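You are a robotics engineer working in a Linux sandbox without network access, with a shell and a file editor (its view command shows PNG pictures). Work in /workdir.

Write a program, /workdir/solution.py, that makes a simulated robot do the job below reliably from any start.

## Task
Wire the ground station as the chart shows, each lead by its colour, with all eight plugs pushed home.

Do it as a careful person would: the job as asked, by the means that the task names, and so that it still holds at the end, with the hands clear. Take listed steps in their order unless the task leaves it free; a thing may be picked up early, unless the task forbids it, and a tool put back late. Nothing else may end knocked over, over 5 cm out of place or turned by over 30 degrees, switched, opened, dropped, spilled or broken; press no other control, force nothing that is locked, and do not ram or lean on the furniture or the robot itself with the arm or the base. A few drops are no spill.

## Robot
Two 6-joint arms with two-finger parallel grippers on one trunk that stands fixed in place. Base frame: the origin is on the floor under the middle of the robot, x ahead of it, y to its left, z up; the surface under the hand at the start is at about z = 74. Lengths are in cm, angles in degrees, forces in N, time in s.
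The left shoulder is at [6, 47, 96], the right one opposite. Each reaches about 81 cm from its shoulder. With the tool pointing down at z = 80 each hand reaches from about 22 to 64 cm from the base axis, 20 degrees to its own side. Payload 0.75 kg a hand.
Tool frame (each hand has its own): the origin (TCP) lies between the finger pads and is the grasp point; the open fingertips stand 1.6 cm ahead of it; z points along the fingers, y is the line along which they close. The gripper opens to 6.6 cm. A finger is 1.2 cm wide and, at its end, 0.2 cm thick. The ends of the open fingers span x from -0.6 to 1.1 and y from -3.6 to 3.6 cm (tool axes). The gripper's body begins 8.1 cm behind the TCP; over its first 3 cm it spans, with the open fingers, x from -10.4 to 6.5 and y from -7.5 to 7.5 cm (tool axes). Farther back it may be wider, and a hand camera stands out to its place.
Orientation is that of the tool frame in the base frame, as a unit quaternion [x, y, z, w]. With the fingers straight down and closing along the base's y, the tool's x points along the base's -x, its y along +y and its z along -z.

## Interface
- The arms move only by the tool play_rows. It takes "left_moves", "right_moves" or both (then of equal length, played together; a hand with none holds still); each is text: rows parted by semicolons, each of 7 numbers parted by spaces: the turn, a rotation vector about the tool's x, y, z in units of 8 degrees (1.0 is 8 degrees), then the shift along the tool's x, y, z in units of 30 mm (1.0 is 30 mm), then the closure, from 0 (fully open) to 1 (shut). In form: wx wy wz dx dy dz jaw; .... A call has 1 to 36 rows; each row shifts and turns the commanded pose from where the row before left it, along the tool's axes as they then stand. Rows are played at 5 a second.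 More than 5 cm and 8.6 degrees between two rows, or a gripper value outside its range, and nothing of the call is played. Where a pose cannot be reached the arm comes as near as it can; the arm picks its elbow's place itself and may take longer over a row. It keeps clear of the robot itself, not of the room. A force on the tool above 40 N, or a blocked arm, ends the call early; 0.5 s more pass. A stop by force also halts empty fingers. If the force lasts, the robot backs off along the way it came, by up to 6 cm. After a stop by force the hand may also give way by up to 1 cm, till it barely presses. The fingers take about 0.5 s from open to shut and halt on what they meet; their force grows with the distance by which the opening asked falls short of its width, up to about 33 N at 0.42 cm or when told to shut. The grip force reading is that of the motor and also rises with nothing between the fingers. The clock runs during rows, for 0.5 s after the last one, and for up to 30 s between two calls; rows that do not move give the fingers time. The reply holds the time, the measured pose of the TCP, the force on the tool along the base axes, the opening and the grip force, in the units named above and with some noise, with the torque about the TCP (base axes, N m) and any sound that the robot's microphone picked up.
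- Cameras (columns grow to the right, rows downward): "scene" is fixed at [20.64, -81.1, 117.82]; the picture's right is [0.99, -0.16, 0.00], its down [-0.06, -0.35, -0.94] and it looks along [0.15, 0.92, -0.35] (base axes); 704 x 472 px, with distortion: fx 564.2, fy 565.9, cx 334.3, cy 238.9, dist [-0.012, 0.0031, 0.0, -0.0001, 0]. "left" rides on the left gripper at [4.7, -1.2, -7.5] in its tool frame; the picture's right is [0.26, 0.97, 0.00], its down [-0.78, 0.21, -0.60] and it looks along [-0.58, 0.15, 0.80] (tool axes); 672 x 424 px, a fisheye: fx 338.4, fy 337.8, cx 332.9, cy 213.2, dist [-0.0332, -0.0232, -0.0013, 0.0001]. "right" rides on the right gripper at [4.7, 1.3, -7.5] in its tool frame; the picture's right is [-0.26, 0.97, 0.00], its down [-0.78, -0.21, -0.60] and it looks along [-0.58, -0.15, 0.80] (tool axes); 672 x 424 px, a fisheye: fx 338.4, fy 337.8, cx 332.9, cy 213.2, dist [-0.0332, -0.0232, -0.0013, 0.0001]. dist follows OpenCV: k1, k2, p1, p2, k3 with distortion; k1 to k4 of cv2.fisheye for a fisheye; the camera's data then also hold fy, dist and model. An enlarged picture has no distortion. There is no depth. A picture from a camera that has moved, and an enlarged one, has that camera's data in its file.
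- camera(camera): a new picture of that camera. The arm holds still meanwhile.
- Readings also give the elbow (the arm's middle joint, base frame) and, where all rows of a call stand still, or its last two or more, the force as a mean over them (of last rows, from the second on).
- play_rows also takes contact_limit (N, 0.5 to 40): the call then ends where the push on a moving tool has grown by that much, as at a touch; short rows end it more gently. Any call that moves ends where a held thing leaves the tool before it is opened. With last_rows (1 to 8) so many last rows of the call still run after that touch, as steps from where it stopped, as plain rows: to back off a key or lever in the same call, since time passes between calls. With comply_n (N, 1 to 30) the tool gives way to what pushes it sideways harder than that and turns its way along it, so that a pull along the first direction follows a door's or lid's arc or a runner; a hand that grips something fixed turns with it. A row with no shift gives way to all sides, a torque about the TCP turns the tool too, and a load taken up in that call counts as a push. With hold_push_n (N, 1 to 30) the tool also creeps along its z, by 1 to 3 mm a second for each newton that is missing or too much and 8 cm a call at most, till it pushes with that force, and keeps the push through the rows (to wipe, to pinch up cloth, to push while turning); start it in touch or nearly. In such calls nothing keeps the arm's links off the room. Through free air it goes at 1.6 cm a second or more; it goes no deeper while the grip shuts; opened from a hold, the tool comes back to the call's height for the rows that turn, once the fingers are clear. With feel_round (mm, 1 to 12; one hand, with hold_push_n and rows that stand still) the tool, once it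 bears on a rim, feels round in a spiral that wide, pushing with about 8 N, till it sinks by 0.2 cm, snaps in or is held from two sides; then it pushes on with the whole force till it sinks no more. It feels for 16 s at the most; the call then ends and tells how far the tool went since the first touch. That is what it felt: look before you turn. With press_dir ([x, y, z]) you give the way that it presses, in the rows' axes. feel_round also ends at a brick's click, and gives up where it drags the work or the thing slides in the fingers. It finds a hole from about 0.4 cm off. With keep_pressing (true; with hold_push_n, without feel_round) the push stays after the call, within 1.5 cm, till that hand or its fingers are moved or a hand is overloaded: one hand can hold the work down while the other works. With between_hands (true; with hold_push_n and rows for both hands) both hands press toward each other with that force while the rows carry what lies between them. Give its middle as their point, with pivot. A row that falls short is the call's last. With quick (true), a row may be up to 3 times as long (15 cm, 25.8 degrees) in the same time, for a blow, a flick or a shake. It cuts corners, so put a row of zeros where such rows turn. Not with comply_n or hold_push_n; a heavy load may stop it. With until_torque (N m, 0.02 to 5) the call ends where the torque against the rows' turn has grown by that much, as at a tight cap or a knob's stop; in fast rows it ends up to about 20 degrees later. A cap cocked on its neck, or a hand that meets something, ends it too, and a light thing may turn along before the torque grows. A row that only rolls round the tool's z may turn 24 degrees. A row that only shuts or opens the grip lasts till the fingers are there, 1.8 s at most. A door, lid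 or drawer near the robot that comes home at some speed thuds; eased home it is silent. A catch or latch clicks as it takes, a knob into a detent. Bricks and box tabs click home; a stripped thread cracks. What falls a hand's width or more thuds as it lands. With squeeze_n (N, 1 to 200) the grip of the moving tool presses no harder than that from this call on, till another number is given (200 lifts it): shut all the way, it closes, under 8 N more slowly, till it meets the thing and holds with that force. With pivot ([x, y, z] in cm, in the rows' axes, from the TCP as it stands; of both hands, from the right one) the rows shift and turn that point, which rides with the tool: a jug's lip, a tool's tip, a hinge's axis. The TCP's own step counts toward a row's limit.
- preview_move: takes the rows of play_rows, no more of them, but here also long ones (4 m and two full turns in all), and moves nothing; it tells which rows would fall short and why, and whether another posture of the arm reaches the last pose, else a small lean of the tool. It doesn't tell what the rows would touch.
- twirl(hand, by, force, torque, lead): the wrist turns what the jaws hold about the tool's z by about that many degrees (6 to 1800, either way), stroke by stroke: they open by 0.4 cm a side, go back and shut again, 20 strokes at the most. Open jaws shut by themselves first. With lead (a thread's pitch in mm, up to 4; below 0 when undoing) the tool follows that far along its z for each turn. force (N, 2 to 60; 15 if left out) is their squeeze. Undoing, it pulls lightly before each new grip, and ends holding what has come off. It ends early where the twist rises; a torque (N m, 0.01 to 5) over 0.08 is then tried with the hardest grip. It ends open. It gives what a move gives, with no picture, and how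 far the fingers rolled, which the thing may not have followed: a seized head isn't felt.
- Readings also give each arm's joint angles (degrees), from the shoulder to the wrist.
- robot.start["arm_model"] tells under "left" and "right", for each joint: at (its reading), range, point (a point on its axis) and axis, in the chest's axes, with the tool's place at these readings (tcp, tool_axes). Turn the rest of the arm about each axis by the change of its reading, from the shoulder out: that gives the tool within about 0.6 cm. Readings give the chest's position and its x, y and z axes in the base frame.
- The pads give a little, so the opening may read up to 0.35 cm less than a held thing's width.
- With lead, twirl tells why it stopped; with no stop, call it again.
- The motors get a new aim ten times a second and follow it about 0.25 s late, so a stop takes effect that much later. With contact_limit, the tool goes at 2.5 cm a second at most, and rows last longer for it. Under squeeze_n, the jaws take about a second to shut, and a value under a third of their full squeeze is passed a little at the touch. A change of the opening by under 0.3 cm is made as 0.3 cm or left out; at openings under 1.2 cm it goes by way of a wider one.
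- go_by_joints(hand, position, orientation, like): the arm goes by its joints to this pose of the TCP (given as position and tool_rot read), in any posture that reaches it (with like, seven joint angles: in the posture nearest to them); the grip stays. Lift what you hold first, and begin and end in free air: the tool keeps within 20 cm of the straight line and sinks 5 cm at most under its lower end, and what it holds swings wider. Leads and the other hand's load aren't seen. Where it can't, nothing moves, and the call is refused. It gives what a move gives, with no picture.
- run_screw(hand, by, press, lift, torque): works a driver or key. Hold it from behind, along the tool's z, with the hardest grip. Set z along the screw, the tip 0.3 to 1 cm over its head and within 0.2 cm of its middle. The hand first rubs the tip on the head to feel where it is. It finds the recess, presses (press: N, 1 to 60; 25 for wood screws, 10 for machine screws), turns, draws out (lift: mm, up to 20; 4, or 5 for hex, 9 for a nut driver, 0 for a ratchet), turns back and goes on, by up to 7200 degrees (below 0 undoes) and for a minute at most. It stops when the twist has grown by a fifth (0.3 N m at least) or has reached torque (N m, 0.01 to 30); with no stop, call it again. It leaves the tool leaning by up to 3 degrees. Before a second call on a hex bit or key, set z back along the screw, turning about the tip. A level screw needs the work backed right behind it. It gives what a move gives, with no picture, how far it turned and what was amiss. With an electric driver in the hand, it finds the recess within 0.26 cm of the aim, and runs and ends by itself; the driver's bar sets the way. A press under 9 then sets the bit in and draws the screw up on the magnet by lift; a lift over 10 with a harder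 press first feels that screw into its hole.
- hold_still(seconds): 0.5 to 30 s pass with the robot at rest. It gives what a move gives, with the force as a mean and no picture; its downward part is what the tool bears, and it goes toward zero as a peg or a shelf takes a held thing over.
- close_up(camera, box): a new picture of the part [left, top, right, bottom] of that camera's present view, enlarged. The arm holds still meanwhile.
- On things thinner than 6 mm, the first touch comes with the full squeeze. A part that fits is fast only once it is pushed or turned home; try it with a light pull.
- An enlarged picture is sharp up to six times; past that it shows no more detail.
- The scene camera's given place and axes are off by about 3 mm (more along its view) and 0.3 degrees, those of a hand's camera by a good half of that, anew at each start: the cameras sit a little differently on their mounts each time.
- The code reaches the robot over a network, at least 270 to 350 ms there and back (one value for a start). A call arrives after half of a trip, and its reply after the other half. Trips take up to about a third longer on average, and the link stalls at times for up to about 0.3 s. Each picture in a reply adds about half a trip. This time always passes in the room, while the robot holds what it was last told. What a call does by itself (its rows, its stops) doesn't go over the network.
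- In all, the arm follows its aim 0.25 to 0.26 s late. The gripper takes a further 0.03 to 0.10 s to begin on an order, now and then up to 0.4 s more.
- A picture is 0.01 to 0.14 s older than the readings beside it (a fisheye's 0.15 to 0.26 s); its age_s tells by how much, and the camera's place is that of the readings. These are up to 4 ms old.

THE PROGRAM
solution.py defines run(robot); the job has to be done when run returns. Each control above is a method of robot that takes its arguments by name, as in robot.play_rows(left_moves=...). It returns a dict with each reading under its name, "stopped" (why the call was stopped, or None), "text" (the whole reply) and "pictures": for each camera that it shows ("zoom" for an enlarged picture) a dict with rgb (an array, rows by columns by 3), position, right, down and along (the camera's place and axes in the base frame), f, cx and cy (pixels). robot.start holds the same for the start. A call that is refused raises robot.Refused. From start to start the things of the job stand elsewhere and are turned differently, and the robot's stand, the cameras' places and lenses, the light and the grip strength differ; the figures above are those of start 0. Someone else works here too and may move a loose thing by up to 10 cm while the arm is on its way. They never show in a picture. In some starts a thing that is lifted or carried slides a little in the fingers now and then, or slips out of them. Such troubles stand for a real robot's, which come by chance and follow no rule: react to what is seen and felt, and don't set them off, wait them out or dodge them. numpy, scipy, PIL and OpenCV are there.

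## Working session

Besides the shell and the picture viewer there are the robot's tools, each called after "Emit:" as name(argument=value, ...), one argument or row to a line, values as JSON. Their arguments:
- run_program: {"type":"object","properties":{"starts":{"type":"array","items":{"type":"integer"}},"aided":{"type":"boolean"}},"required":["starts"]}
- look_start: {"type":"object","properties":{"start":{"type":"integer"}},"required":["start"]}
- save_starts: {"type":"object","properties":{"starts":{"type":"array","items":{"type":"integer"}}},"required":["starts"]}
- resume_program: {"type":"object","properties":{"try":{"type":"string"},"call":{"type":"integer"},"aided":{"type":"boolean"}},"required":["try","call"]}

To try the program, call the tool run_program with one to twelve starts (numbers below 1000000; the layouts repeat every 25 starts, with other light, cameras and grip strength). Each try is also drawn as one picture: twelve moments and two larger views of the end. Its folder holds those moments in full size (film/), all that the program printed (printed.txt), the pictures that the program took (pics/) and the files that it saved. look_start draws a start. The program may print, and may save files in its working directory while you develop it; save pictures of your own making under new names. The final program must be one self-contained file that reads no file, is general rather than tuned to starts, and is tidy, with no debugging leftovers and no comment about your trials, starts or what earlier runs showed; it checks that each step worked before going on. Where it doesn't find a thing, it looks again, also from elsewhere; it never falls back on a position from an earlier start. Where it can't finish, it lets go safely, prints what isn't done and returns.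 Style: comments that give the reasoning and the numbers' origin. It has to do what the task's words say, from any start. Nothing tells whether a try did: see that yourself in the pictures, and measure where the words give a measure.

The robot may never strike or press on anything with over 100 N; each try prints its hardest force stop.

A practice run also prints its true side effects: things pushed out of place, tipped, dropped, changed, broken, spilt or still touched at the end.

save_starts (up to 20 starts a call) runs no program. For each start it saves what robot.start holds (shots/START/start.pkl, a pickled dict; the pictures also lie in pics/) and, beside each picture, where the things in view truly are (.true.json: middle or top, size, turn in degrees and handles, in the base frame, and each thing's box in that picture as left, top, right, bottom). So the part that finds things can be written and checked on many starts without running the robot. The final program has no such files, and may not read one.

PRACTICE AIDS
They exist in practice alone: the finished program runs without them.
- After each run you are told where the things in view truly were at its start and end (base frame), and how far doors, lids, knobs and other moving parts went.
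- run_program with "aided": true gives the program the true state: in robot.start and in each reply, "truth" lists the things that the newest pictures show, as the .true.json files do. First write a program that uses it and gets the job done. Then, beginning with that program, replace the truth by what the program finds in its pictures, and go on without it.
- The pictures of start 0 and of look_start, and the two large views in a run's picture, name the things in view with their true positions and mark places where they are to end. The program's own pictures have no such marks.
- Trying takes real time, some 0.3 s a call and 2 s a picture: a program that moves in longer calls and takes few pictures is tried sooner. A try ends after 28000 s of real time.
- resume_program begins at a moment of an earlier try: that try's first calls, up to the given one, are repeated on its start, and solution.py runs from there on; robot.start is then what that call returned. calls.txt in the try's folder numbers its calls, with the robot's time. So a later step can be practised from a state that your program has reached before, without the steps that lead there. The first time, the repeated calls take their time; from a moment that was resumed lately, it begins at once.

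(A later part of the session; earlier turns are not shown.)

```bash
cd /workdir; ls; ls dev; wc -l dev/part1.py dev/part2.py dev/dbg.py; cat dev/dbg.py; cat solution.py
```

```text
dev
pics
runs
shots
solution.py
start0
__pycache__
carve.py
carve2.py
col.py
core.py
dbg.py
fake.py
fing.pkl
kin.py
lib0.py
ov.py
part1.py
part1_v2.py
part2.py
part2_v1.py
part2_v2.py
plugposes.pkl
sfm.py
sfm2.py
sfm3.py
stations.pkl
t_ba.py
t_cal.py
t_cover.py
t_find.py
t_fing.py
t_hand.py
t_info.py
t_joint.py
t_joint2.py
t_k.py
t_kal.py
t_plug.py
t_plug2.py
t_rim.py
t_scene.py
t_show.py
t_station.py
tl.py
tools.py
view.py
vis.py
wire.py
  685 dev/part1.py
  460 dev/part2.py
   80 dev/dbg.py
 1225 total
"""Development wrapper: logs views and fits of core."""
import sys,os,pickle,builtins,traceback
import numpy as np,cv2
np.set_printoptions(precision=2,suppress=True,linewidth=250)
def load():
    src=''.join(open('/workdir/dev/'+f).read() for f in('part1.py','part2.py'))
    open('/workdir/dev/core.py','w').write(src) if os.access('/workdir/dev/core.py',os.W_OK) else None
    import types
    m=types.ModuleType('core');m.CALLS=[0];m.note=lambda *a:None
    import linecache;linecache.cache['core']=(len(src),None,src.splitlines(True),'core')
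    exec(compile(src,'core','exec'),m.__dict__);return m
def overlay(v,lasts):
    im=np.clip(v.rgb[...,::-1],0,255).astype(np.uint8).copy()
    for f,m,c,px,*_ in lasts:
        for b,g in zip(px,m):cv2.circle(im,tuple((b*16).astype(int)),16,(0,255,0) if g else (255,0,255),-1,cv2.LINE_AA,4)
    return np.ascontiguousarray(im[::-1,::-1])
def slim(r):
    r=dict(r)
    if r.get('pictures'):
        r['pictures']={k:{**p,'rgb':cv2.imencode('.png',p['rgb'],[cv2.IMWRITE_PNG_COMPRESSION,1])[1]} for k,p in r['pictures'].items()}
    return r
def fat(r):
    for p in (r.get('pictures') or {}).values():p['rgb']=cv2.imdecode(p['rgb'],1)
    return r
class Spy:
    def __init__(s,robot,m,replay):
        s.r=robot;s.m=m;s.Refused=robot.Refused;s.t=0;s.pic=None;s.truth=None;s.upto=0;s.tape=open('tape.pkl','wb')
        if replay:
            s.old=open('/workdir/runs/'+replay[0]+'/tape.pkl','rb');s.upto=replay[1];s.start=fat(pickle.load(s.old))
        else:s.start=robot.start
        pickle.dump(slim(s.start),s.tape);m.LIVE=lambda:m.CALLS[0]>=s.upto
    def __getattr__(s,n):
        def g(**k):
            if s.m.CALLS[0]<s.upto:
                r=fat(pickle.load(s.old));assert r['call'][0]==n,(r['call'],n)
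            else:r=getattr(s.r,n)(**k)
            pickle.dump({**slim(r),'call':(n,k)},s.tape);s.tape.flush()
            s.m.CALLS[0]+=1;s.t=r.get('t',s.t)
            if r.get('pictures'):s.pic=list(r['pictures'].values())[0];s.truth=r.get('truth')
            extra=[l for l in r.get('text','').splitlines() if not l.startswith(('left','right','chest','t:','stops so far'))] if n in('play_rows','go_by_joints') else []
            if extra:s.m.note('TEXT',' | '.join(extra)[:300])
            return r
        return g
def run(robot,entry=None,keep=True,replay=None):
    m=load();log=[];spy=Spy(robot,m,replay);out=open('log.txt','w');os.makedirs('ov',exist_ok=True);os.makedirs('raw',exist_ok=True)
    def note(*a):
        if m.LIVE():print(f'[{m.CALLS[0]}]',*a,file=out,flush=True)
    m.note=note
    look=m.Arm.look;fo=m.fit_outline
    def look2(arm,*a,**k):
        v=look(arm,*a,**k);v.n=m.CALLS[0];v.lasts=[]
        cv2.imwrite(f'ov/{v.n:03d}.jpg',overlay(v,[]))
        if keep:
            p=dict(spy.pic);p['rgb']=cv2.imencode('.jpg',p['rgb'],[1,97,cv2.IMWRITE_JPEG_SAMPLING_FACTOR,cv2.IMWRITE_JPEG_SAMPLING_FACTOR_444])[1]
            v.rec=dict(pic=p,blockers=list(v.blockers),camera=arm.camera,pose=arm.pose,read=arm.read,base=arm.base,side=arm.side,joints=arm.joints,mount=arm.mount,opening=arm.opening,truth=spy.truth,fits=[])
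            pickle.dump(v.rec,open(f'raw/{v.n:03d}.pkl','wb'))
        return v
    def show(view,last):
        if hasattr(view,'n'):
            view.lasts.append(last);cv2.imwrite(f'ov/{view.n:03d}.jpg',overlay(view,view.lasts))
    m.SHOW=show
    def fo2(view,prior,outline,spread,reaches,*a,**k):
        fo2.last=(np.zeros((0,2)),[],[],[],[],np.zeros(6))
        r=fo(view,prior,outline,spread,reaches,*a,**k)
        caller=sys._getframe(1).f_code.co_name
        if caller=='fit_station':show(view,fo2.last)
        if caller in('fit_station','sight') and hasattr(view,'rec'):
            view.rec['fits'].append(dict(prior=prior,pose=r.pose,shares=r.shares,doubt=spread,step=r.step,reaches=reaches,caller=caller));pickle.dump(view.rec,open(f'raw/{view.n:03d}.pkl','wb'))
        return r
    fp=m.Job.fit_plug
    def fp2(job,view,colour,prior,doubt,*a,**k):
        r=fp(job,view,colour,prior,doubt,*a,**k)
        if hasattr(view,'rec'):
            view.rec['fits'].append(dict(prior=prior,pose=r.pose,shares=r.shares,doubt=doubt,step=r.step,colour=colour,caller='plug '+sys._getframe(1).f_code.co_name));pickle.dump(view.rec,open(f'raw/{view.n:03d}.pkl','wb'))
        return r
    m.Job.fit_plug=fp2
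    m.Arm.look=look2;m.fit_outline=fo2
    try:(entry or (lambda m,r:m.run(r)))(m,spy)
    except Exception:
        note(traceback.format_exc());print(traceback.format_exc()[-600:])
import sys; sys.path.insert(0,'/workdir/dev')
import dbg
def run(robot): dbg.run(robot)
```

```bash
cd /workdir; sed -n 1,420p dev/part1.py
```

```text
from collections import Counter, namedtuple
from functools import cache
from itertools import combinations, product

import cv2
import numpy as np
from scipy.ndimage import gaussian_filter1d, maximum_filter
from scipy.spatial.transform import Rotation

# ---------------------------------------------------------------- the things
TABLE_Z = 74.0
SOCKET_Z = 4.41
SOCKETS = {"POWER OUT A": 21.7, "POWER OUT B": 16.87, "RECEIVER DC IN": 9.5, "RECEIVER AV OUT": 4.63,
           "MONITOR DC IN": -3.38, "MONITOR AV IN": -9.36, "RECORDER AV IN": -16.93, "RECORDER AV OUT": -21.7}
RING = 0.895
BOARD_X, BOARD_Y, BOARD_Z = (-0.4, 9.2), (-26.15, 26.85), 1.0
BOX_DEPTH = 8.0
BOXES = [("blue", 14.04, 24.38, 8.0), ("dark", 1.94, 12.18, 7.4), ("dark", -12.65, 0.08, 7.5), ("red", -24.2, -14.3, 7.4)]

BODY_LONG, BODY_WIDE, BODY_ROUND = 1.3, 0.7, 0.22
BOOT, BOOT_WIDE, BOOT_NARROW, CORD = 1.01, 0.465, 0.30, 0.21
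Pin = namedtuple("Pin", "length radius")
PINS = {"black": Pin(1.0, 0.275), "red": Pin(1.0, 0.275), "yellow": Pin(1.4, 0.16), "white": Pin(1.4, 0.16)}

FINGER = np.array([[0.95, 0, 1.65], [-0.2, 0, 1.65], [-3.4, 1.0, -4.7], [-1.8, 0.9, -6.9], [-5.1, 6.0, -7.1], [2.2, 3.8, -4.7],
                   [2.5, 3.0, -5.0], [-3.6, 1.6, -3.4], [0.6, 2.8, -9.0]])


# ---------------------------------------------------------------- frames
def frame(turn=np.eye(3), shift=(0, 0, 0)):
    pose = np.eye(4)
    pose[:3, :3], pose[:3, 3] = turn, shift
    return pose


def turned(axes, degrees):
    return Rotation.from_euler(axes, degrees, degrees=True).as_matrix()


def place(pose, points):
    return np.asarray(points, float) @ pose[:3, :3].T + pose[:3, 3]


def inverse(pose):
    return frame(pose[:3, :3].T, -pose[:3, :3].T @ pose[:3, 3])


def rotation(degrees):
    return cv2.Rodrigues(np.radians(np.asarray(degrees, float)))[0]


def nudged(pose, twist, pivot=np.zeros(3)):
    """The pose moved by a twist (a shift, then a rotation vector) in its own axes; the turn is about the pivot."""
    turn = rotation(twist[3:])
    return pose @ frame(turn, pivot - turn @ pivot + twist[:3])


def twisted(pose, twist):
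    """The pose moved by a twist in the axes that it is given in."""
    return frame(rotation(twist[3:]) @ pose[:3, :3], pose[:3, 3] + twist[:3])


def twist_between(a, b):
    return np.concatenate([b[:3, 3] - a[:3, 3], Rotation.from_matrix(b[:3, :3] @ a[:3, :3].T).as_rotvec(degrees=True)])


def spread(*deviations):
    return np.diag(np.square(deviations, dtype=float))


def turn_between(a, b):
    """The rotation vector in degrees that takes pose a's axes to pose b's, in a's axes."""
    return Rotation.from_matrix(a[:3, :3].T @ b[:3, :3]).as_rotvec(degrees=True)


def heading(pose):
    return np.degrees(np.arctan2(pose[1, 0], pose[0, 0]))


def apart(a, b):
    return np.linalg.norm(a[:3, 3] - b[:3, 3])


def pose_of_camera(picture):
    return frame(Rotation.from_matrix(np.array([picture[axis] for axis in ("right", "down", "along")]).T).as_matrix(), picture["position"])


def unit(v):
    return v / np.maximum(np.linalg.norm(v, axis=-1, keepdims=True), 1e-9)


def grid(*axes):
    return np.stack(np.meshgrid(*axes, indexing="ij"), -1).reshape(-1, len(axes)).astype(float)


def hull_of(points):
    """Indices of those points (camera frame) that make up their convex outline as the camera sees it."""
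    return cv2.convexHull((points[:, :2] / points[:, 2:]).astype(np.float32), returnPoints=False)[:, 0]


def covered(points, body, margin=0.0):
    """Which points (camera frame) line up with a convex body, grown by a margin in radians."""
    corners = body[hull_of(body)]
    corners = corners[:, :2] / corners[:, 2:]
    sides = unit(np.roll(corners, -1, 0) - corners)
    inward = np.stack([-sides[:, 1], sides[:, 0]], 1)
    flat = points[..., :2] / np.maximum(points[..., 2:], 1e-3)
    return (flat @ inward.T - (corners * inward).sum(1)).min(-1) > -margin


# ---------------------------------------------------------------- pictures
TABLE_RGB = np.array([95.0, 150.0, 138.0])


def ramp(value, none, full):
    return np.clip((value - none) / (full - none), 0, 1)


def likeness(rgb, colour):
    """How much each balanced pixel looks like a colour, from 0 to 1."""
    r, g, b = rgb[..., 0] + 1, rgb[..., 1] + 1, rgb[..., 2] + 1
    green, warm = (g - r) / (g + r), (g - b) / (g + b)
    if colour == "green":
        return ramp(green, 0.09, 0.15) * ramp(warm, -0.12, -0.06) * ramp(g, 45, 70)
    if colour == "red":
        return ramp(green, -0.2, -0.38) * ramp(r, 45, 75)
    if colour == "yellow":
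        return ramp(warm, 0.25, 0.42) * ramp(green, -0.3, -0.2) * ramp(r, 50, 80)
    if colour == "white":
        return ramp(np.abs(green), 0.14, 0.07) * ramp(np.abs(warm), 0.15, 0.08) * ramp(g, 75, 110)
    if colour == "blue":
        return ramp((b - r) / (b + r), 0.3, 0.45) * ramp(warm, -0.1, -0.2)
    if colour == "wood":
        return ramp(warm, 0.05, 0.12) * ramp(warm, 0.45, 0.35) * ramp(green, 0.06, 0.0) * ramp(green, -0.25, -0.17)
    dark = ramp(np.maximum(np.maximum(r, g), b), 125, 90)
    if colour == "dark":
        return dark * ramp(green, -0.3, -0.15) * ramp(warm, -0.25, -0.15)
    return dark * ramp(green, -0.3, -0.15) * ramp(warm, -0.25, -0.15) * np.maximum(ramp(green, 0.19, 0.11), ramp(g, 65, 45))


class View:
    """One picture, with the convex bodies that block its sight. All points are in the camera's frame."""

    def __init__(self, picture, blockers=()):
        rgb = picture["rgb"].astype(np.float32)
        some = rgb[::4, ::4].reshape(-1, 3)
        table = some[(some[:, 1] > 1.3 * some[:, 0]) & (some[:, 1] > some[:, 2]) & (some[:, 1] > 70)]
        if len(table) > 0.02 * len(some):
            rgb *= (TABLE_RGB / np.median(table, 0)).astype(np.float32)
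        self.rgb = cv2.GaussianBlur(rgb, (0, 0), 0.6)
        self.f = picture["f"]
        self.focal = np.array([self.f, picture.get("fy", self.f)])
        self.centre = np.array([picture["cx"], picture["cy"]])
        self.fisheye = picture["dist"] if picture.get("model") == "fisheye" else None
        # What reaches behind the lens is out of the picture; pressed forward, it leaves the outline in view as it is.
        self.blockers = [np.maximum(body, [-np.inf, -np.inf, 0.1]) for body in blockers if body[:, 2].max() > 1]

    def pixels(self, points):
        if self.fisheye is None:
            flat = points[..., :2] / np.maximum(points[..., 2:], 1e-3)
        else:
            aside = np.maximum(np.linalg.norm(points[..., :2], axis=-1, keepdims=True), 1e-9)
            angle = np.minimum(np.arctan2(aside, points[..., 2:]), 1.3)
            flat = points[..., :2] / aside * angle * np.polyval([*self.fisheye[::-1], 1], angle ** 2)
        return flat * self.focal + self.centre

    def shows(self, points, margin=0.015):
        """Which points lie in the picture and not behind a blocker."""
        px = self.pixels(points)
        rows, columns = self.rgb.shape[:2]
        seen = (px > 2).all(-1) & (px < [columns - 3, rows - 3]).all(-1) & (points[..., 2] > 1)
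        if self.fisheye is not None:
            seen &= np.linalg.norm(px - self.centre, axis=-1) < 0.48 * columns
        if margin is not None:
            for body in self.blockers:
                seen &= ~covered(points, body, margin)
        return seen

    def sample(self, px, image=None):
        image = self.rgb if image is None else image
        flat = px.reshape(-1, 2).astype(np.float32)
        padded = np.resize(flat, (-(-len(flat) // 1024), 1024, 2))
        values = cv2.remap(image, padded, None, cv2.INTER_LINEAR, borderMode=cv2.BORDER_REPLICATE)
        return values.reshape(-1, *image.shape[2:])[:len(flat)].reshape(*px.shape[:-1], *image.shape[2:])


# ---------------------------------------------------------------- fitting outlines
Edge = namedtuple("Edge", "points along outward response weight")
Fit = namedtuple("Fit", "pose step doubt shares")


def slope(profile):
    return gaussian_filter1d(profile, 1.0, axis=1, order=1, mode="nearest")


def drop_in(*mix):
    """Response to an edge across which this mix of red, green and blue falls."""
    return lambda profile: -slope(profile @ unit(np.array(mix, float)))


def any_change(profile):
    return np.linalg.norm(slope(profile), axis=-1)


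def light_line(profile):
    return -2 * gaussian_filter1d(profile.mean(-1), 1.5, axis=1, order=2, mode="nearest")


def leaving(colour):
    """Response to any change of colour that has the given colour on its inner side."""
    def response(profile):
        like = likeness(profile, colour)
        inner = np.pad(like, ((0, 0), (3, 0)), "edge")[:, :-3]
        outer = np.pad(like, ((0, 0), (0, 3)), "edge")[:, 3:]
        return any_change(profile) * inner * (1 - 0.8 * outer)
    return response


def line(a, b, outward, response, weight=1.0, spacing=0.5):
    a, b = np.array(a, float), np.array(b, float)
    points = np.linspace(a, b, max(2, int(np.linalg.norm(b - a) / spacing)))
    return Edge(points, np.tile(unit(b - a), (len(points), 1)), np.tile(outward, (len(points), 1)), response, weight)


def circle(centre, radius, response, weight=1.0, count=40):
    angle = np.arange(count) * 2 * np.pi / count
    outward = np.stack([0 * angle, np.cos(angle), np.sin(angle)], 1)
    return Edge(centre + radius * outward, np.cross([1, 0, 0], outward), outward, response, weight)


def find_edge(view, pose, edge, reach, margin):
    """Look across an edge, up to reach (cm) either way. Gives the model points in view, where the picture has
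    each, the direction looked along, the pixels to a cm there and how clear the find is (0 to 1)."""
    points = place(pose, edge.points)
    seen = view.shows(points, margin)
    points, turn = points[seen], pose[:3, :3].T
    if not len(points):
        return None
    px = view.pixels(points)
    along = unit(view.pixels(points + 0.01 * edge.along[seen] @ turn) - px)
    normal = along[:, ::-1] * [1, -1]
    normal *= np.sign(((view.pixels(points + 0.01 * edge.outward[seen] @ turn) - px) * normal).sum(1))[:, None]
    scale = view.f / np.linalg.norm(points, axis=1)
    stride = np.maximum(reach * scale / 12, 0.6)
    steps = np.arange(-14, 15)
    across = px[:, None] + (stride[:, None] * steps)[..., None] * normal[:, None]
    side = (along * np.maximum(stride, 1)[:, None])[:, None]
    response = edge.response(sum(view.sample(across + k * side) for k in (-1, 0, 1)) / 3)
    # Of two like edges the nearer one is meant.
    nearness = np.exp(-0.5 * (steps * (stride / (reach * scale))[:, None]) ** 2)
    best = np.clip((response * nearness)[:, 2:-2].argmax(1) + 2, 2, len(steps) - 3)
    rows = np.arange(len(best))
    best = best + np.stack([response[rows, best + k] for k in (-1, 0, 1)]).argmax(0) - 1
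    before, peak, after = (response[rows, best + k] for k in (-1, 0, 1))
    between = np.clip(0.5 * (before - after) / np.minimum(before - 2 * peak + after, -1e-6), -1, 1)
    found = px + normal * ((steps[best] + between) * stride)[:, None]
    return edge.points[seen], found, normal, scale, ramp(peak, 1.5, 5.0)


def fit_outline(view, prior, outline, doubt, reaches, pivot=np.zeros(3), start=None, margin=0.015):
    """Move a model (pose: model to camera) till its outline lies on the picture's edges. outline(pose) gives
    named edges; doubt is the covariance of the twist about the pivot by which the prior is off. Gives the
    pose and, for each edge, how many of its points are in view and how many of those found their match."""
    step = np.zeros(6) if start is None else np.array(start, float)
    stiffness = np.linalg.inv(doubt)
    for reach in reaches:
        pose = nudged(prior, step, pivot)
        edges = outline(pose)
        finds = {name: find_edge(view, pose, edge, reach, margin) for name, edge in edges.items()}
        finds = {name: find for name, find in finds.items() if find}
        if not finds:
            return Fit(prior, np.zeros(6), doubt, {})
        points, found, normal, scale, clear = (np.concatenate(part) for part in zip(*finds.values()))
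        names = np.concatenate([[name] * len(find[0]) for name, find in finds.items()])
        weight = clear * np.concatenate([[4 * edges[name].weight / max(len(find[0]), 20)] * len(find[0]) for name, find in finds.items()])
        noise = np.maximum(reach * scale / 5, 0.6)

        def misfit(trial):
            return ((view.pixels(place(nudged(prior, trial, pivot), points)) - found) * normal).sum(1) / noise

        for softness in (4.0, 2.0, 1.0, 1.0):
            miss = misfit(step)
            jacobian = np.stack([(misfit(step + 0.01 * axis) - miss) / 0.01 for axis in np.eye(6)], 1)
            trust = (weight / (1 + (miss / softness) ** 2) ** 2)[:, None] * jacobian
            step = step - np.linalg.solve(trust.T @ jacobian + stiffness, trust.T @ miss + stiffness @ step)
        matched = (np.abs(misfit(step)) < 2) & (clear > 0.3)
        shares = {name: (int(matched[names == name].sum()), int((names == name).sum())) for name in finds}
        fit_outline.last = (found, matched, clear, view.pixels(place(nudged(prior, step, pivot), points)), names, step)
    return Fit(nudged(prior, step, pivot), step, np.linalg.inv(trust.T @ jacobian + stiffness), shares)


def matched(fit, *prefixes):
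    """How many points of the edges whose names begin so were matched, and which share of those in view that is."""
    counts = [count for name, count in fit.shares.items() if name.startswith(prefixes or "")]
    good, seen = np.sum(counts + [(0, 0)], 0)
    return good, good / max(seen, 1)


# ---------------------------------------------------------------- the station
def socket_centre(name):
    return np.array([0.0, SOCKETS[name], SOCKET_Z])


def socket_outline(name, enlarged):
    """A socket's printed ring and, for an enlarged picture, the light rim of its hole, which stands out a little."""
    centre = socket_centre(name)
    rim = centre - [0.035, 0, 0]
    if "AV" in name:
        edges = {"ring": circle(centre, RING, drop_in(0.3, 1, -1), 2.0)}
        small = {"rim": circle(rim, 0.298, drop_in(-0.5, -0.3, 1), count=24), "hole": circle(rim, 0.225, drop_in(-1, -1, 0), count=24)}
    else:
        # The receiver's black ring hardly shows on its black case.
        edges = {} if "RECEIVER" in name else {"ring": circle(centre, RING, drop_in(0, -0.5, -1), 2.0)}
        small = {"rim": circle(rim, 0.358, light_line, 2.0)}
    return {f"{part} {name}": edge for part, edge in {**edges, **(small if enlarged else {})}.items()}


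def station_outline(free_sockets):
    front, (right, left) = BOARD_X[0], BOARD_Y
    wood = drop_in(1, -0.5, -0.5)
    edges = {"board front": line([front, right, 0], [front, left, 0], [-1, 0, -1], wood),
             "board left": line([0, left, BOARD_Z], [4, left, BOARD_Z], [0, 1, 0], wood, 0.5),
             "board right": line([0, right, BOARD_Z], [4, right, BOARD_Z], [0, -1, 0], wood, 0.5)}
    for index, (_, low, high, _) in enumerate(BOXES):
        edges[f"box {index}"] = line([0.21, low + 0.5, BOARD_Z], [0.21, high - 0.5, BOARD_Z], [-1, 0, -1], drop_in(0, -1, 0), 0.5)
    for name in free_sockets:
        edges.update(socket_outline(name, False))
    return edges


def station_patches():
    """Points on the station's coloured parts, as (colour, points); each patch counts the same."""
    patches = []
    for colour, low, high, top in BOXES:
        across = np.linspace(low + 0.5, high - 0.5, 4)
        patches.append((colour, np.vstack([grid([0.0], across, [BOARD_Z + 0.5, top - 0.3]), grid([0.6, BOX_DEPTH - 0.6], across, [top])])))
    along = np.linspace(BOARD_Y[0] + 0.5, BOARD_Y[1] - 0.5, 14)
    patches.append(("wood", np.vstack([grid([BOARD_X[0]], along, [BOARD_Z]), grid([0, 2], [BOARD_Y[0] + 0.8, BOARD_Y[1] - 0.8], [BOARD_Z])])))
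    patches.append(("green", np.vstack([grid([BOARD_X[0] - 0.7], along, [0]), grid([0, 2], [BOARD_Y[0] - 1, BOARD_Y[1] + 1], [0])])))
    patches.append(("yellow", np.array([socket_centre(name) + [0, dy, 0] for name in SOCKETS if "AV" in name for dy in (-0.5, 0.5)])))
    return patches


def station_scorer(view, blur):
    patches = station_patches()
    maps = {colour: cv2.GaussianBlur(likeness(view.rgb, colour).astype(np.float32), (0, 0), blur) for colour, _ in patches}

    def score(poses):
        total = 0
        for colour, points in patches:
            seen = np.einsum("hij,nj->hni", poses[:, :3, :3], points) + poses[:, None, :3, 3]
            total = total + np.where(view.shows(seen), view.sample(view.pixels(seen), maps[colour]), 0.3).mean(1)
        return total / len(patches)
    return score


def climb(score, prior, doubt, pivot=np.zeros(3), rounds=8):
    """The twist from the prior that scores best, by drawing ever closer round the best ones so far."""
    random, root = np.random.default_rng(0), np.linalg.cholesky(doubt)
    middle, width = np.zeros(6), np.ones(6)
    for _ in range(rounds):
        draws = middle + width * random.normal(size=(120, 6))
        scores = score(np.array([nudged(prior, root @ draw, pivot) for draw in draws])) - 0.004 * (draws ** 2).sum(1)
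        best = draws[np.argsort(-scores)[:12]]
        middle, width = best.mean(0), 0.4 * width + 0.6 * best.std(0)
    return root @ middle


def search_station(view, camera):
    """The station's rough pose on the table, from the colours of its parts."""
    trials = np.array([frame(turned("z", yaw), [x, y, TABLE_Z])
                       for x, y, yaw in grid(np.arange(40, 68, 1.5), np.arange(-30, 30, 1.5), np.arange(-30, 31, 5))])
    return trials[station_scorer(view, 5)(inverse(camera) @ trials).argmax()]


def fit_station(view, prior, doubt, pivot):
    """The station's pose in the camera's frame. A vague prior is first bettered by the colours of the parts."""
    edges = station_outline(SOCKETS)
    if np.trace(doubt) < 1.5:
        return fit_outline(view, prior, lambda _: edges, doubt, (0.4, 0.25, 0.15, 0.15), pivot)
    start = climb(station_scorer(view, 2.5), prior, doubt, pivot)
    return fit_outline(view, prior, lambda _: edges, doubt, (0.7, 0.5, 0.3, 0.2, 0.15), pivot, start)


# ---------------------------------------------------------------- the plugs
def disc(x, radius):
    angle = np.radians(np.arange(0, 360, 15))
    return np.stack([np.full_like(angle, x), radius * np.cos(angle), radius * np.sin(angle)], 1)


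@cache
def plug_parts(colour):
    """Body, boot, pin and the cord's beginning as convex clouds; x runs toward the pin from the body's middle."""
    ball = np.vstack([disc(np.sin(a), np.cos(a)) for a in np.radians(np.arange(-90, 91, 15))])
    corners = grid(*[[BODY_ROUND - half, half - BODY_ROUND] for half in (BODY_LONG, BODY_WIDE, BODY_WIDE)])
    tip, radius, tail = BODY_LONG + PINS[colour].length, PINS[colour].radius, -BODY_LONG - BOOT
    return {"body": (corners[:, None] + BODY_ROUND * ball).reshape(-1, 3),
            "boot": np.vstack([disc(-BODY_LONG, BOOT_WIDE), disc(tail, BOOT_NARROW)]),
            "pin": np.vstack([disc(BODY_LONG, radius), disc(tip - 0.12, radius), disc(tip, radius - 0.08)]),
            "cord": np.vstack([disc(tail, CORD), disc(tail - 1.2, CORD + 0.05)])}


def plug_outline(colour):
    parts = plug_parts(colour)

    def outline(pose):
        seen = {name: place(pose, cloud) for name, cloud in parts.items()}
        edges = {}
        for name, response, weight in (("body", leaving(colour), 4.0), ("boot", leaving(colour), 1.0), ("pin", any_change, 0.5)):
            corners = parts[name][hull_of(seen[name])]
            sides = np.roll(corners, -1, 0) - corners
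            marks = np.concatenate([[0], np.cumsum(np.linalg.norm(sides, axis=1))])
            at = np.arange(0, marks[-1], 0.08)
            side = np.searchsorted(marks, at, "right") - 1
            along = unit(sides[side])
            points = corners[side] + along * (at - marks[side])[:, None]
            bare = ~np.any([covered(place(pose, points), seen[other], 0.004) for other in parts if other != name], 0)
            if bare.any():
                edges[name] = Edge(points[bare], along[bare], points[bare] - corners.mean(0), response, weight)
        return edges
```

```bash
cd /workdir; sed -n 420,700p dev/part1.py
```

```text
        return edges
    return outline


def lying(x, y, yaw):
    return frame(turned("z", yaw), [x, y, BODY_WIDE])


class TableMap:
    """A picture laid flat onto the plane through the axes of lying plugs (station frame)."""
    CELL = 0.1

    def __init__(self, view, camera, low, high):
        self.low, self.eye = np.array(low, float), camera[:3, 3]
        xs, ys = (np.arange(a, b, self.CELL) for a, b in zip(low, high))
        points = grid(xs, ys, [BODY_WIDE]).reshape(len(xs), len(ys), 3)
        local = place(inverse(camera), points)
        self.rgb = view.sample(view.pixels(local))
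        self.seen = view.shows(local) & ((points[..., 0] < -0.2) | (np.abs(points[..., 1]) > BOARD_Y[1]))
        self.seen &= np.linalg.norm(local, axis=-1) < 2.2 * self.eye[2]

    def cells(self, points):
        """Row and column at which the picture has these points."""
        flat = self.eye[:2] + (points[..., :2] - self.eye[:2]) * (self.eye[2] - BODY_WIDE) / (self.eye[2] - points[..., 2:])
        return (flat - self.low) / self.CELL

    def stencil(self, parts, pose, corner, size):
        """Weights that sum to 1 over the plug and to -0.5 over each of three zones round it, which must lack its
        colour: beside the body, ahead of it and beside the boot. The last two tell a plug from a line of tape."""
        masks = {}
        for name, cloud in parts.items():
            masks[name] = np.zeros((size, size), np.uint8)
            hull = cv2.convexHull((self.cells(place(pose, cloud)) - corner)[:, ::-1].astype(np.float32))
            cv2.fillConvexPoly(masks[name], np.round(hull * 16).astype(np.int32), 1, shift=4)
        plug = masks["body"] | masks["boot"] | masks["cord"]
        inside = cv2.erode(plug, None) * (2.0 - masks["body"])
        bare = cv2.dilate(plug | masks["pin"], None) == 0
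        zones = (bare & (masks[name] > 0) for name in ("beside", "ahead", "behind"))
        return (inside / inside.sum() - sum(0.5 * zone / max(zone.sum(), 1) for zone in zones)).astype(np.float32)

    def plugs(self, colour):
        """The plugs of a colour as (score, pose), best first. A plug is a patch wider than any cord."""
        like = likeness(self.rgb, colour).astype(np.float32)
        width = cv2.distanceTransform(((like > 0.4) & self.seen).astype(np.uint8), cv2.DIST_L2, 5) * self.CELL
        width = cv2.GaussianBlur(width, (0, 0), 2)
        peaks = np.argwhere((width == maximum_filter(width, 21)) & (width > 0.36) & (width < 1.3))
        reach, play = 45, 10
        like = np.pad(np.where(self.seen, like, np.float32(0.3)), reach + play, constant_values=0.3)
        parts = {name: cloud[::5] for name, cloud in plug_parts(colour).items()}
        parts.update(beside=grid([-1.3, 1.3], [-1.3, 1.3], [-0.7, 0.7]), ahead=grid([1.3, 2.6], [-0.7, 0.7], [-0.7, 0.7]),
                     behind=grid([-3.5, -1.3], [-0.8, 0.8], [-0.3, 0.3]))
        finds = []
        for peak in peaks[np.argsort(np.abs(width[tuple(peaks.T)] - 0.7))][:40]:
            patch = like[peak[0]:, peak[1]:][:2 * (reach + play) + 1, :2 * (reach + play) + 1]

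            def best_at(yaw):
                pose = lying(*(self.low + peak * self.CELL), yaw)
                scores = cv2.matchTemplate(patch, self.stencil(parts, pose, peak - reach, 2 * reach + 1), cv2.TM_CCORR)
                shift = (np.array(np.unravel_index(scores.argmax(), scores.shape)) - play) * self.CELL
                return float(scores.max()), lying(*(pose[:2, 3] + shift), yaw)

            score, pose = max(map(best_at, range(-180, 180, 15)), key=lambda find: find[0])
            if score > 0.4:
                finds.append(max(map(best_at, heading(pose) + np.arange(-9, 10, 3)), key=lambda find: find[0]))
        kept = []
        for score, pose in sorted(finds, key=lambda find: -find[0]):
            if all(apart(pose, other) > 1.3 for _, other in kept):
                kept.append((score, pose))
        return kept


# ---------------------------------------------------------------- an arm
class Failed(Exception):
    """A step did not work; the hand may still hold a plug."""


def rows_between(a, b, closure, step):
    """Rows for a straight move, each no longer than step (cm) and turning no more than 3 degrees for each of its cm."""
    turn, shift = turn_between(a, b), a[:3, :3].T @ (b[:3, 3] - a[:3, 3])
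    count = int(np.ceil(max(np.linalg.norm(shift) / step, np.linalg.norm(turn) / (3 * step), 1)))
    return [[*turn / count / 8, *rotation(turn * k / count).T @ shift / count / 3, closure] for k in range(count)]


def turning(axes, points, at):
    """As columns, the twist of the point at for a degree's turn about each axis through its point."""
    return np.hstack([np.radians(np.cross(axes, at - points)), axes]).T


class Arm:
    """One arm, moved in the station's frame. Its readings are put right by what its camera sees of the station."""
    JOINTS = [0, 1, 3, 4, 5, 6]
    LAG = np.array([0.25, 0.7, 0.4])
    STIFFNESS = np.radians([85, 320, 280, 50, 150, 30])
    FOREARM, HAND, REACH = 30.3, 20.0, 58.5
    FAULTS = spread(*[2] * 6, 0.6, 0.6, 0.3, 1, 1, 0.5, *[0.16] * 3, *[0.2] * 3)
    DRIFT = spread(*[0.05] * 6, *[0] * 6, *[0.015] * 3, *[0.04] * 3)

    def __init__(self, robot, side, station):
        self.robot, self.side, self.sign = robot, side, 1 if side == "left" else -1
        self.base = inverse(station)
        self.model = {key: np.array(value) for key, value in robot.start["arm_model"][side].items()}
        self.chest = self.base @ frame(np.array(robot.start["chest axes"]).T, robot.start["chest position"])
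        self.shoulder = place(self.chest, self.model["point"][1])
        self.note(robot.start)
        self.mount = inverse(self.read) @ self.base @ pose_of_camera(robot.start["pictures"][side])
        self.lens = View(robot.start["pictures"][side], self.fingers(6.6))
        self.command, self.lag, self.closure = self.read, np.zeros(3), 0.0
        self.faults, self.doubt, self.middle = np.zeros(18), self.FAULTS, 0.0

    def note(self, reply):
        self.reply = reply
        self.read = self.base @ frame(Rotation.from_quat(reply[f"{self.side}_tool_rot"]).as_matrix(), reply[f"{self.side}_position"])
        self.joints = np.array(reply[f"{self.side}_joint angles"], float)
        self.opening = reply[f"{self.side}_width"]
        self.force = self.base[:3, :3] @ reply[f"{self.side}_ft_force"]

    def forward(self, joints):
        """The tool's pose as it would be read at these joint angles, and its twist for a degree of each joint."""
        chain, axes, points = self.chest, [], []
        for k in self.JOINTS:
            axis, point = self.model["axis"][k], self.model["point"][k]
            axes.append(chain[:3, :3] @ axis)
            points.append(place(chain, point))
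            chain = nudged(chain, [0, 0, 0, *unit(axis) * (joints[k] - self.model["at"][k])], point)
        tool = chain @ frame(self.model["tool_axes"].T, self.model["tcp"])
        return tool, turning(np.array(axes), np.array(points), tool[:3, 3])

    def solve(self, aim, joints):
        """The joint angles next to the given ones that bring the reading nearest to aim."""
        joints, weights = joints.copy(), np.array([1, 1, 1, 0.35, 0.35, 0.35])
        for _ in range(40):
            tool, twists = self.forward(joints)
            miss, twists = weights * twist_between(tool, aim), weights[:, None] * twists
            if np.linalg.norm(miss) < 0.05:
                break
            change = twists.T @ np.linalg.solve(twists @ twists.T + 2e-4 * np.eye(6), miss)
            joints[self.JOINTS] += change * min(1, 20 / np.abs(change).max())
            joints = np.clip(joints, *self.model["range"].T)
        return joints

    def effects(self, joints):
        """As columns, the tool's twist for a unit of each fault."""
        tool, twists = self.forward(joints)
        axes, tcp = tool[:3, :3], tool[:3, 3]
        return np.hstack([twists, np.eye(6, 3), turning(np.eye(3), np.zeros(3), tcp),
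                          np.eye(6, 3) @ axes, turning(axes.T, (tool @ self.mount)[:3, 3], tcp)])

    @property
    def error(self):
        return self.effects(self.joints) @ self.faults

    @property
    def pose(self):
        return twisted(self.read, self.error)

    @property
    def camera(self):
        return self.pose @ self.mount

    @property
    def pose_doubt(self):
        effects = self.effects(self.joints)
        return effects @ self.doubt @ effects.T

    def learn(self, fit):
        """Take in a fit of the station that was made with pose_doubt about the TCP: the station's step is minus the hand's."""
        gain = self.doubt @ self.effects(self.joints).T @ np.linalg.inv(self.pose_doubt)
        self.faults, self.doubt = self.faults - gain @ fit.step, self.doubt - gain @ (self.pose_doubt - fit.doubt) @ gain.T

    def swing(self, pose):
        """The hand's heading, counted within the one turn that its last joint covers."""
        middle = -45 * self.sign
        return (np.degrees(np.arctan2(-pose[0, 1], pose[1, 1])) - middle + 180) % 360 - 180 + middle

    def spare_reach(self, pose):
        return self.REACH - np.linalg.norm(place(pose, [0, 0, -self.HAND]) - self.shoulder)

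    def wrist_bend(self, pose):
        """By how many degrees the hand points below the forearm. At none the wrist must whirl over."""
        to_wrist = place(pose, [0, 0, -self.HAND]) - self.shoulder
        distance = np.linalg.norm(to_wrist)
        slope = np.arccos(min(1, distance / 2 / self.FOREARM)) - np.arcsin(to_wrist[2] / distance)
        below = np.array([*-np.sin(slope) * unit(to_wrist[:2]), -np.cos(slope)])
        return np.degrees(np.arcsin(below @ pose[:3, 2]))

    def play(self, rows):
        for first in range(0, len(rows), 36):
            text = ";".join(" ".join(f"{value:.5f}" for value in row) for row in rows[first:first + 36])
            self.note(self.robot.play_rows(**{f"{self.side}_moves": text}))
            if self.reply["stopped"]:
                self.command, self.lag = self.read, np.zeros(3)
                raise Failed(self.reply["stopped"])

    def still(self, count):
        return [[0, 0, 0, 0, 0, 0, self.closure]] * count

    def rows_to(self, command, step):
        rows, self.command = rows_between(self.command, command, self.closure, step), command
        return rows

    def move(self, *goals, step=2.0, opening=None, free=True):
        """Take the tool through the goals. Each big joint trails its command by its friction, so the command leads it
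        by that much in the way it is to go."""
        if opening is not None:
            self.closure = 1 - opening / 6.6
        swing = self.swing(goals[0]) - self.swing(self.read)
        if abs(swing) > 120:
            # The shortest turn might be the wrong way round.
            goals = (frame(turned("z", swing / 2) @ self.read[:3, :3], (self.read[:3, 3] + goals[0][:3, 3]) / 2), *goals)
        rows, at, joints = [], self.read, self.joints
        for goal in goals:
            before, joints = joints, self.solve(twisted(goal, -self.error), joints)
            aim = twisted(goal, -self.effects(joints) @ self.faults)
            twists = self.forward(joints)[1]
            travel = np.linalg.lstsq(twists, twist_between(at, aim), rcond=None)[0][:3]
            self.lag = np.where(np.abs(travel) > 0.08, self.LAG * np.sign(travel), self.lag)
            rows += self.rows_to(twisted(at, self.forward(before)[1][:, :3] @ self.lag), 2.0)
            rows += self.rows_to(twisted(aim, twists[:, :3] @ self.lag), step)
            at = aim
        self.play(rows + self.still(1))
        if free:
            # The command can't be read back; where a joint has just run freely, it is known to lie one lag ahead.
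            twists = self.forward(self.joints)[1]
            reckoned = np.linalg.lstsq(twists, twist_between(self.read, self.command), rcond=None)[0][:3]
            self.lag = np.where(np.abs(travel) > 0.25, self.lag, np.clip(reckoned, -self.LAG, self.LAG))
            self.command = twisted(self.read, twists[:, :3] @ self.lag)

    def creep(self, twist):
        """A small step on, the way the joints already run: they then follow it one to one."""
        self.play(self.rows_to(twisted(self.command, twist), 0.25) + self.still(1))
        self.command = twisted(self.read, self.forward(self.joints)[1][:, :3] @ self.lag)

    def press(self, goal, force):
        """Command the pose from which the soft joints, giving way to this force along x, come to rest at the goal."""
        twists = self.forward(self.joints)[1]
        give = np.degrees(twists[0]) / 100 * force / self.STIFFNESS + [*self.lag, 0, 0, 0]
        self.play(self.rows_to(twisted(twisted(goal, -self.error), twists @ give), 0.5) + self.still(2))

    def set_opening(self, opening):
        self.closure = 1 - opening / 6.6
        self.play(self.still(5))

    def unwind(self):
        """Where the wrist has whirled over, take the arm back to the posture that it began in."""
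        if abs(self.joints[4]) > 100:
            home = self.robot.start
            self.note(self.robot.go_by_joints(hand=self.side, position=list(home[f"{self.side}_position"]),
                                              orientation=list(home[f"{self.side}_tool_rot"]), like=list(home[f"{self.side}_joint angles"])))
            self.command, self.lag = self.read, np.zeros(3)

    def fingers(self, opening):
        """Both fingers as convex bodies in the camera's frame."""
        return [place(inverse(self.mount), (FINGER + [0, opening / 2, 0]) * [1, side, 1]) for side in (1, -1)]

    def look(self, blockers=(), close_on=None):
        """A view from the hand's camera; with close_on (points in the station's frame), enlarged round them."""
        self.doubt = self.doubt + self.DRIFT
        to_camera = inverse(self.camera)
        blockers = self.fingers(self.opening) + [place(to_camera, body) for body in blockers]
        if close_on is None:
            return View(self.robot.camera(camera=self.side)["pictures"][self.side], blockers)
        px, size = self.lens.pixels(place(to_camera, close_on)), np.array(self.lens.rgb.shape[1::-1])
        half = np.clip(np.ptp(px, axis=0).max() / 2 + 15, 56, 150)
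        middle = np.clip((px.min(0) + px.max(0)) / 2, half, size - half)
        box = [int(value) for value in (*(middle - half), *(middle + half))]
        return View(self.robot.close_up(camera=self.side, box=box)["pictures"]["zoom"], blockers)
```

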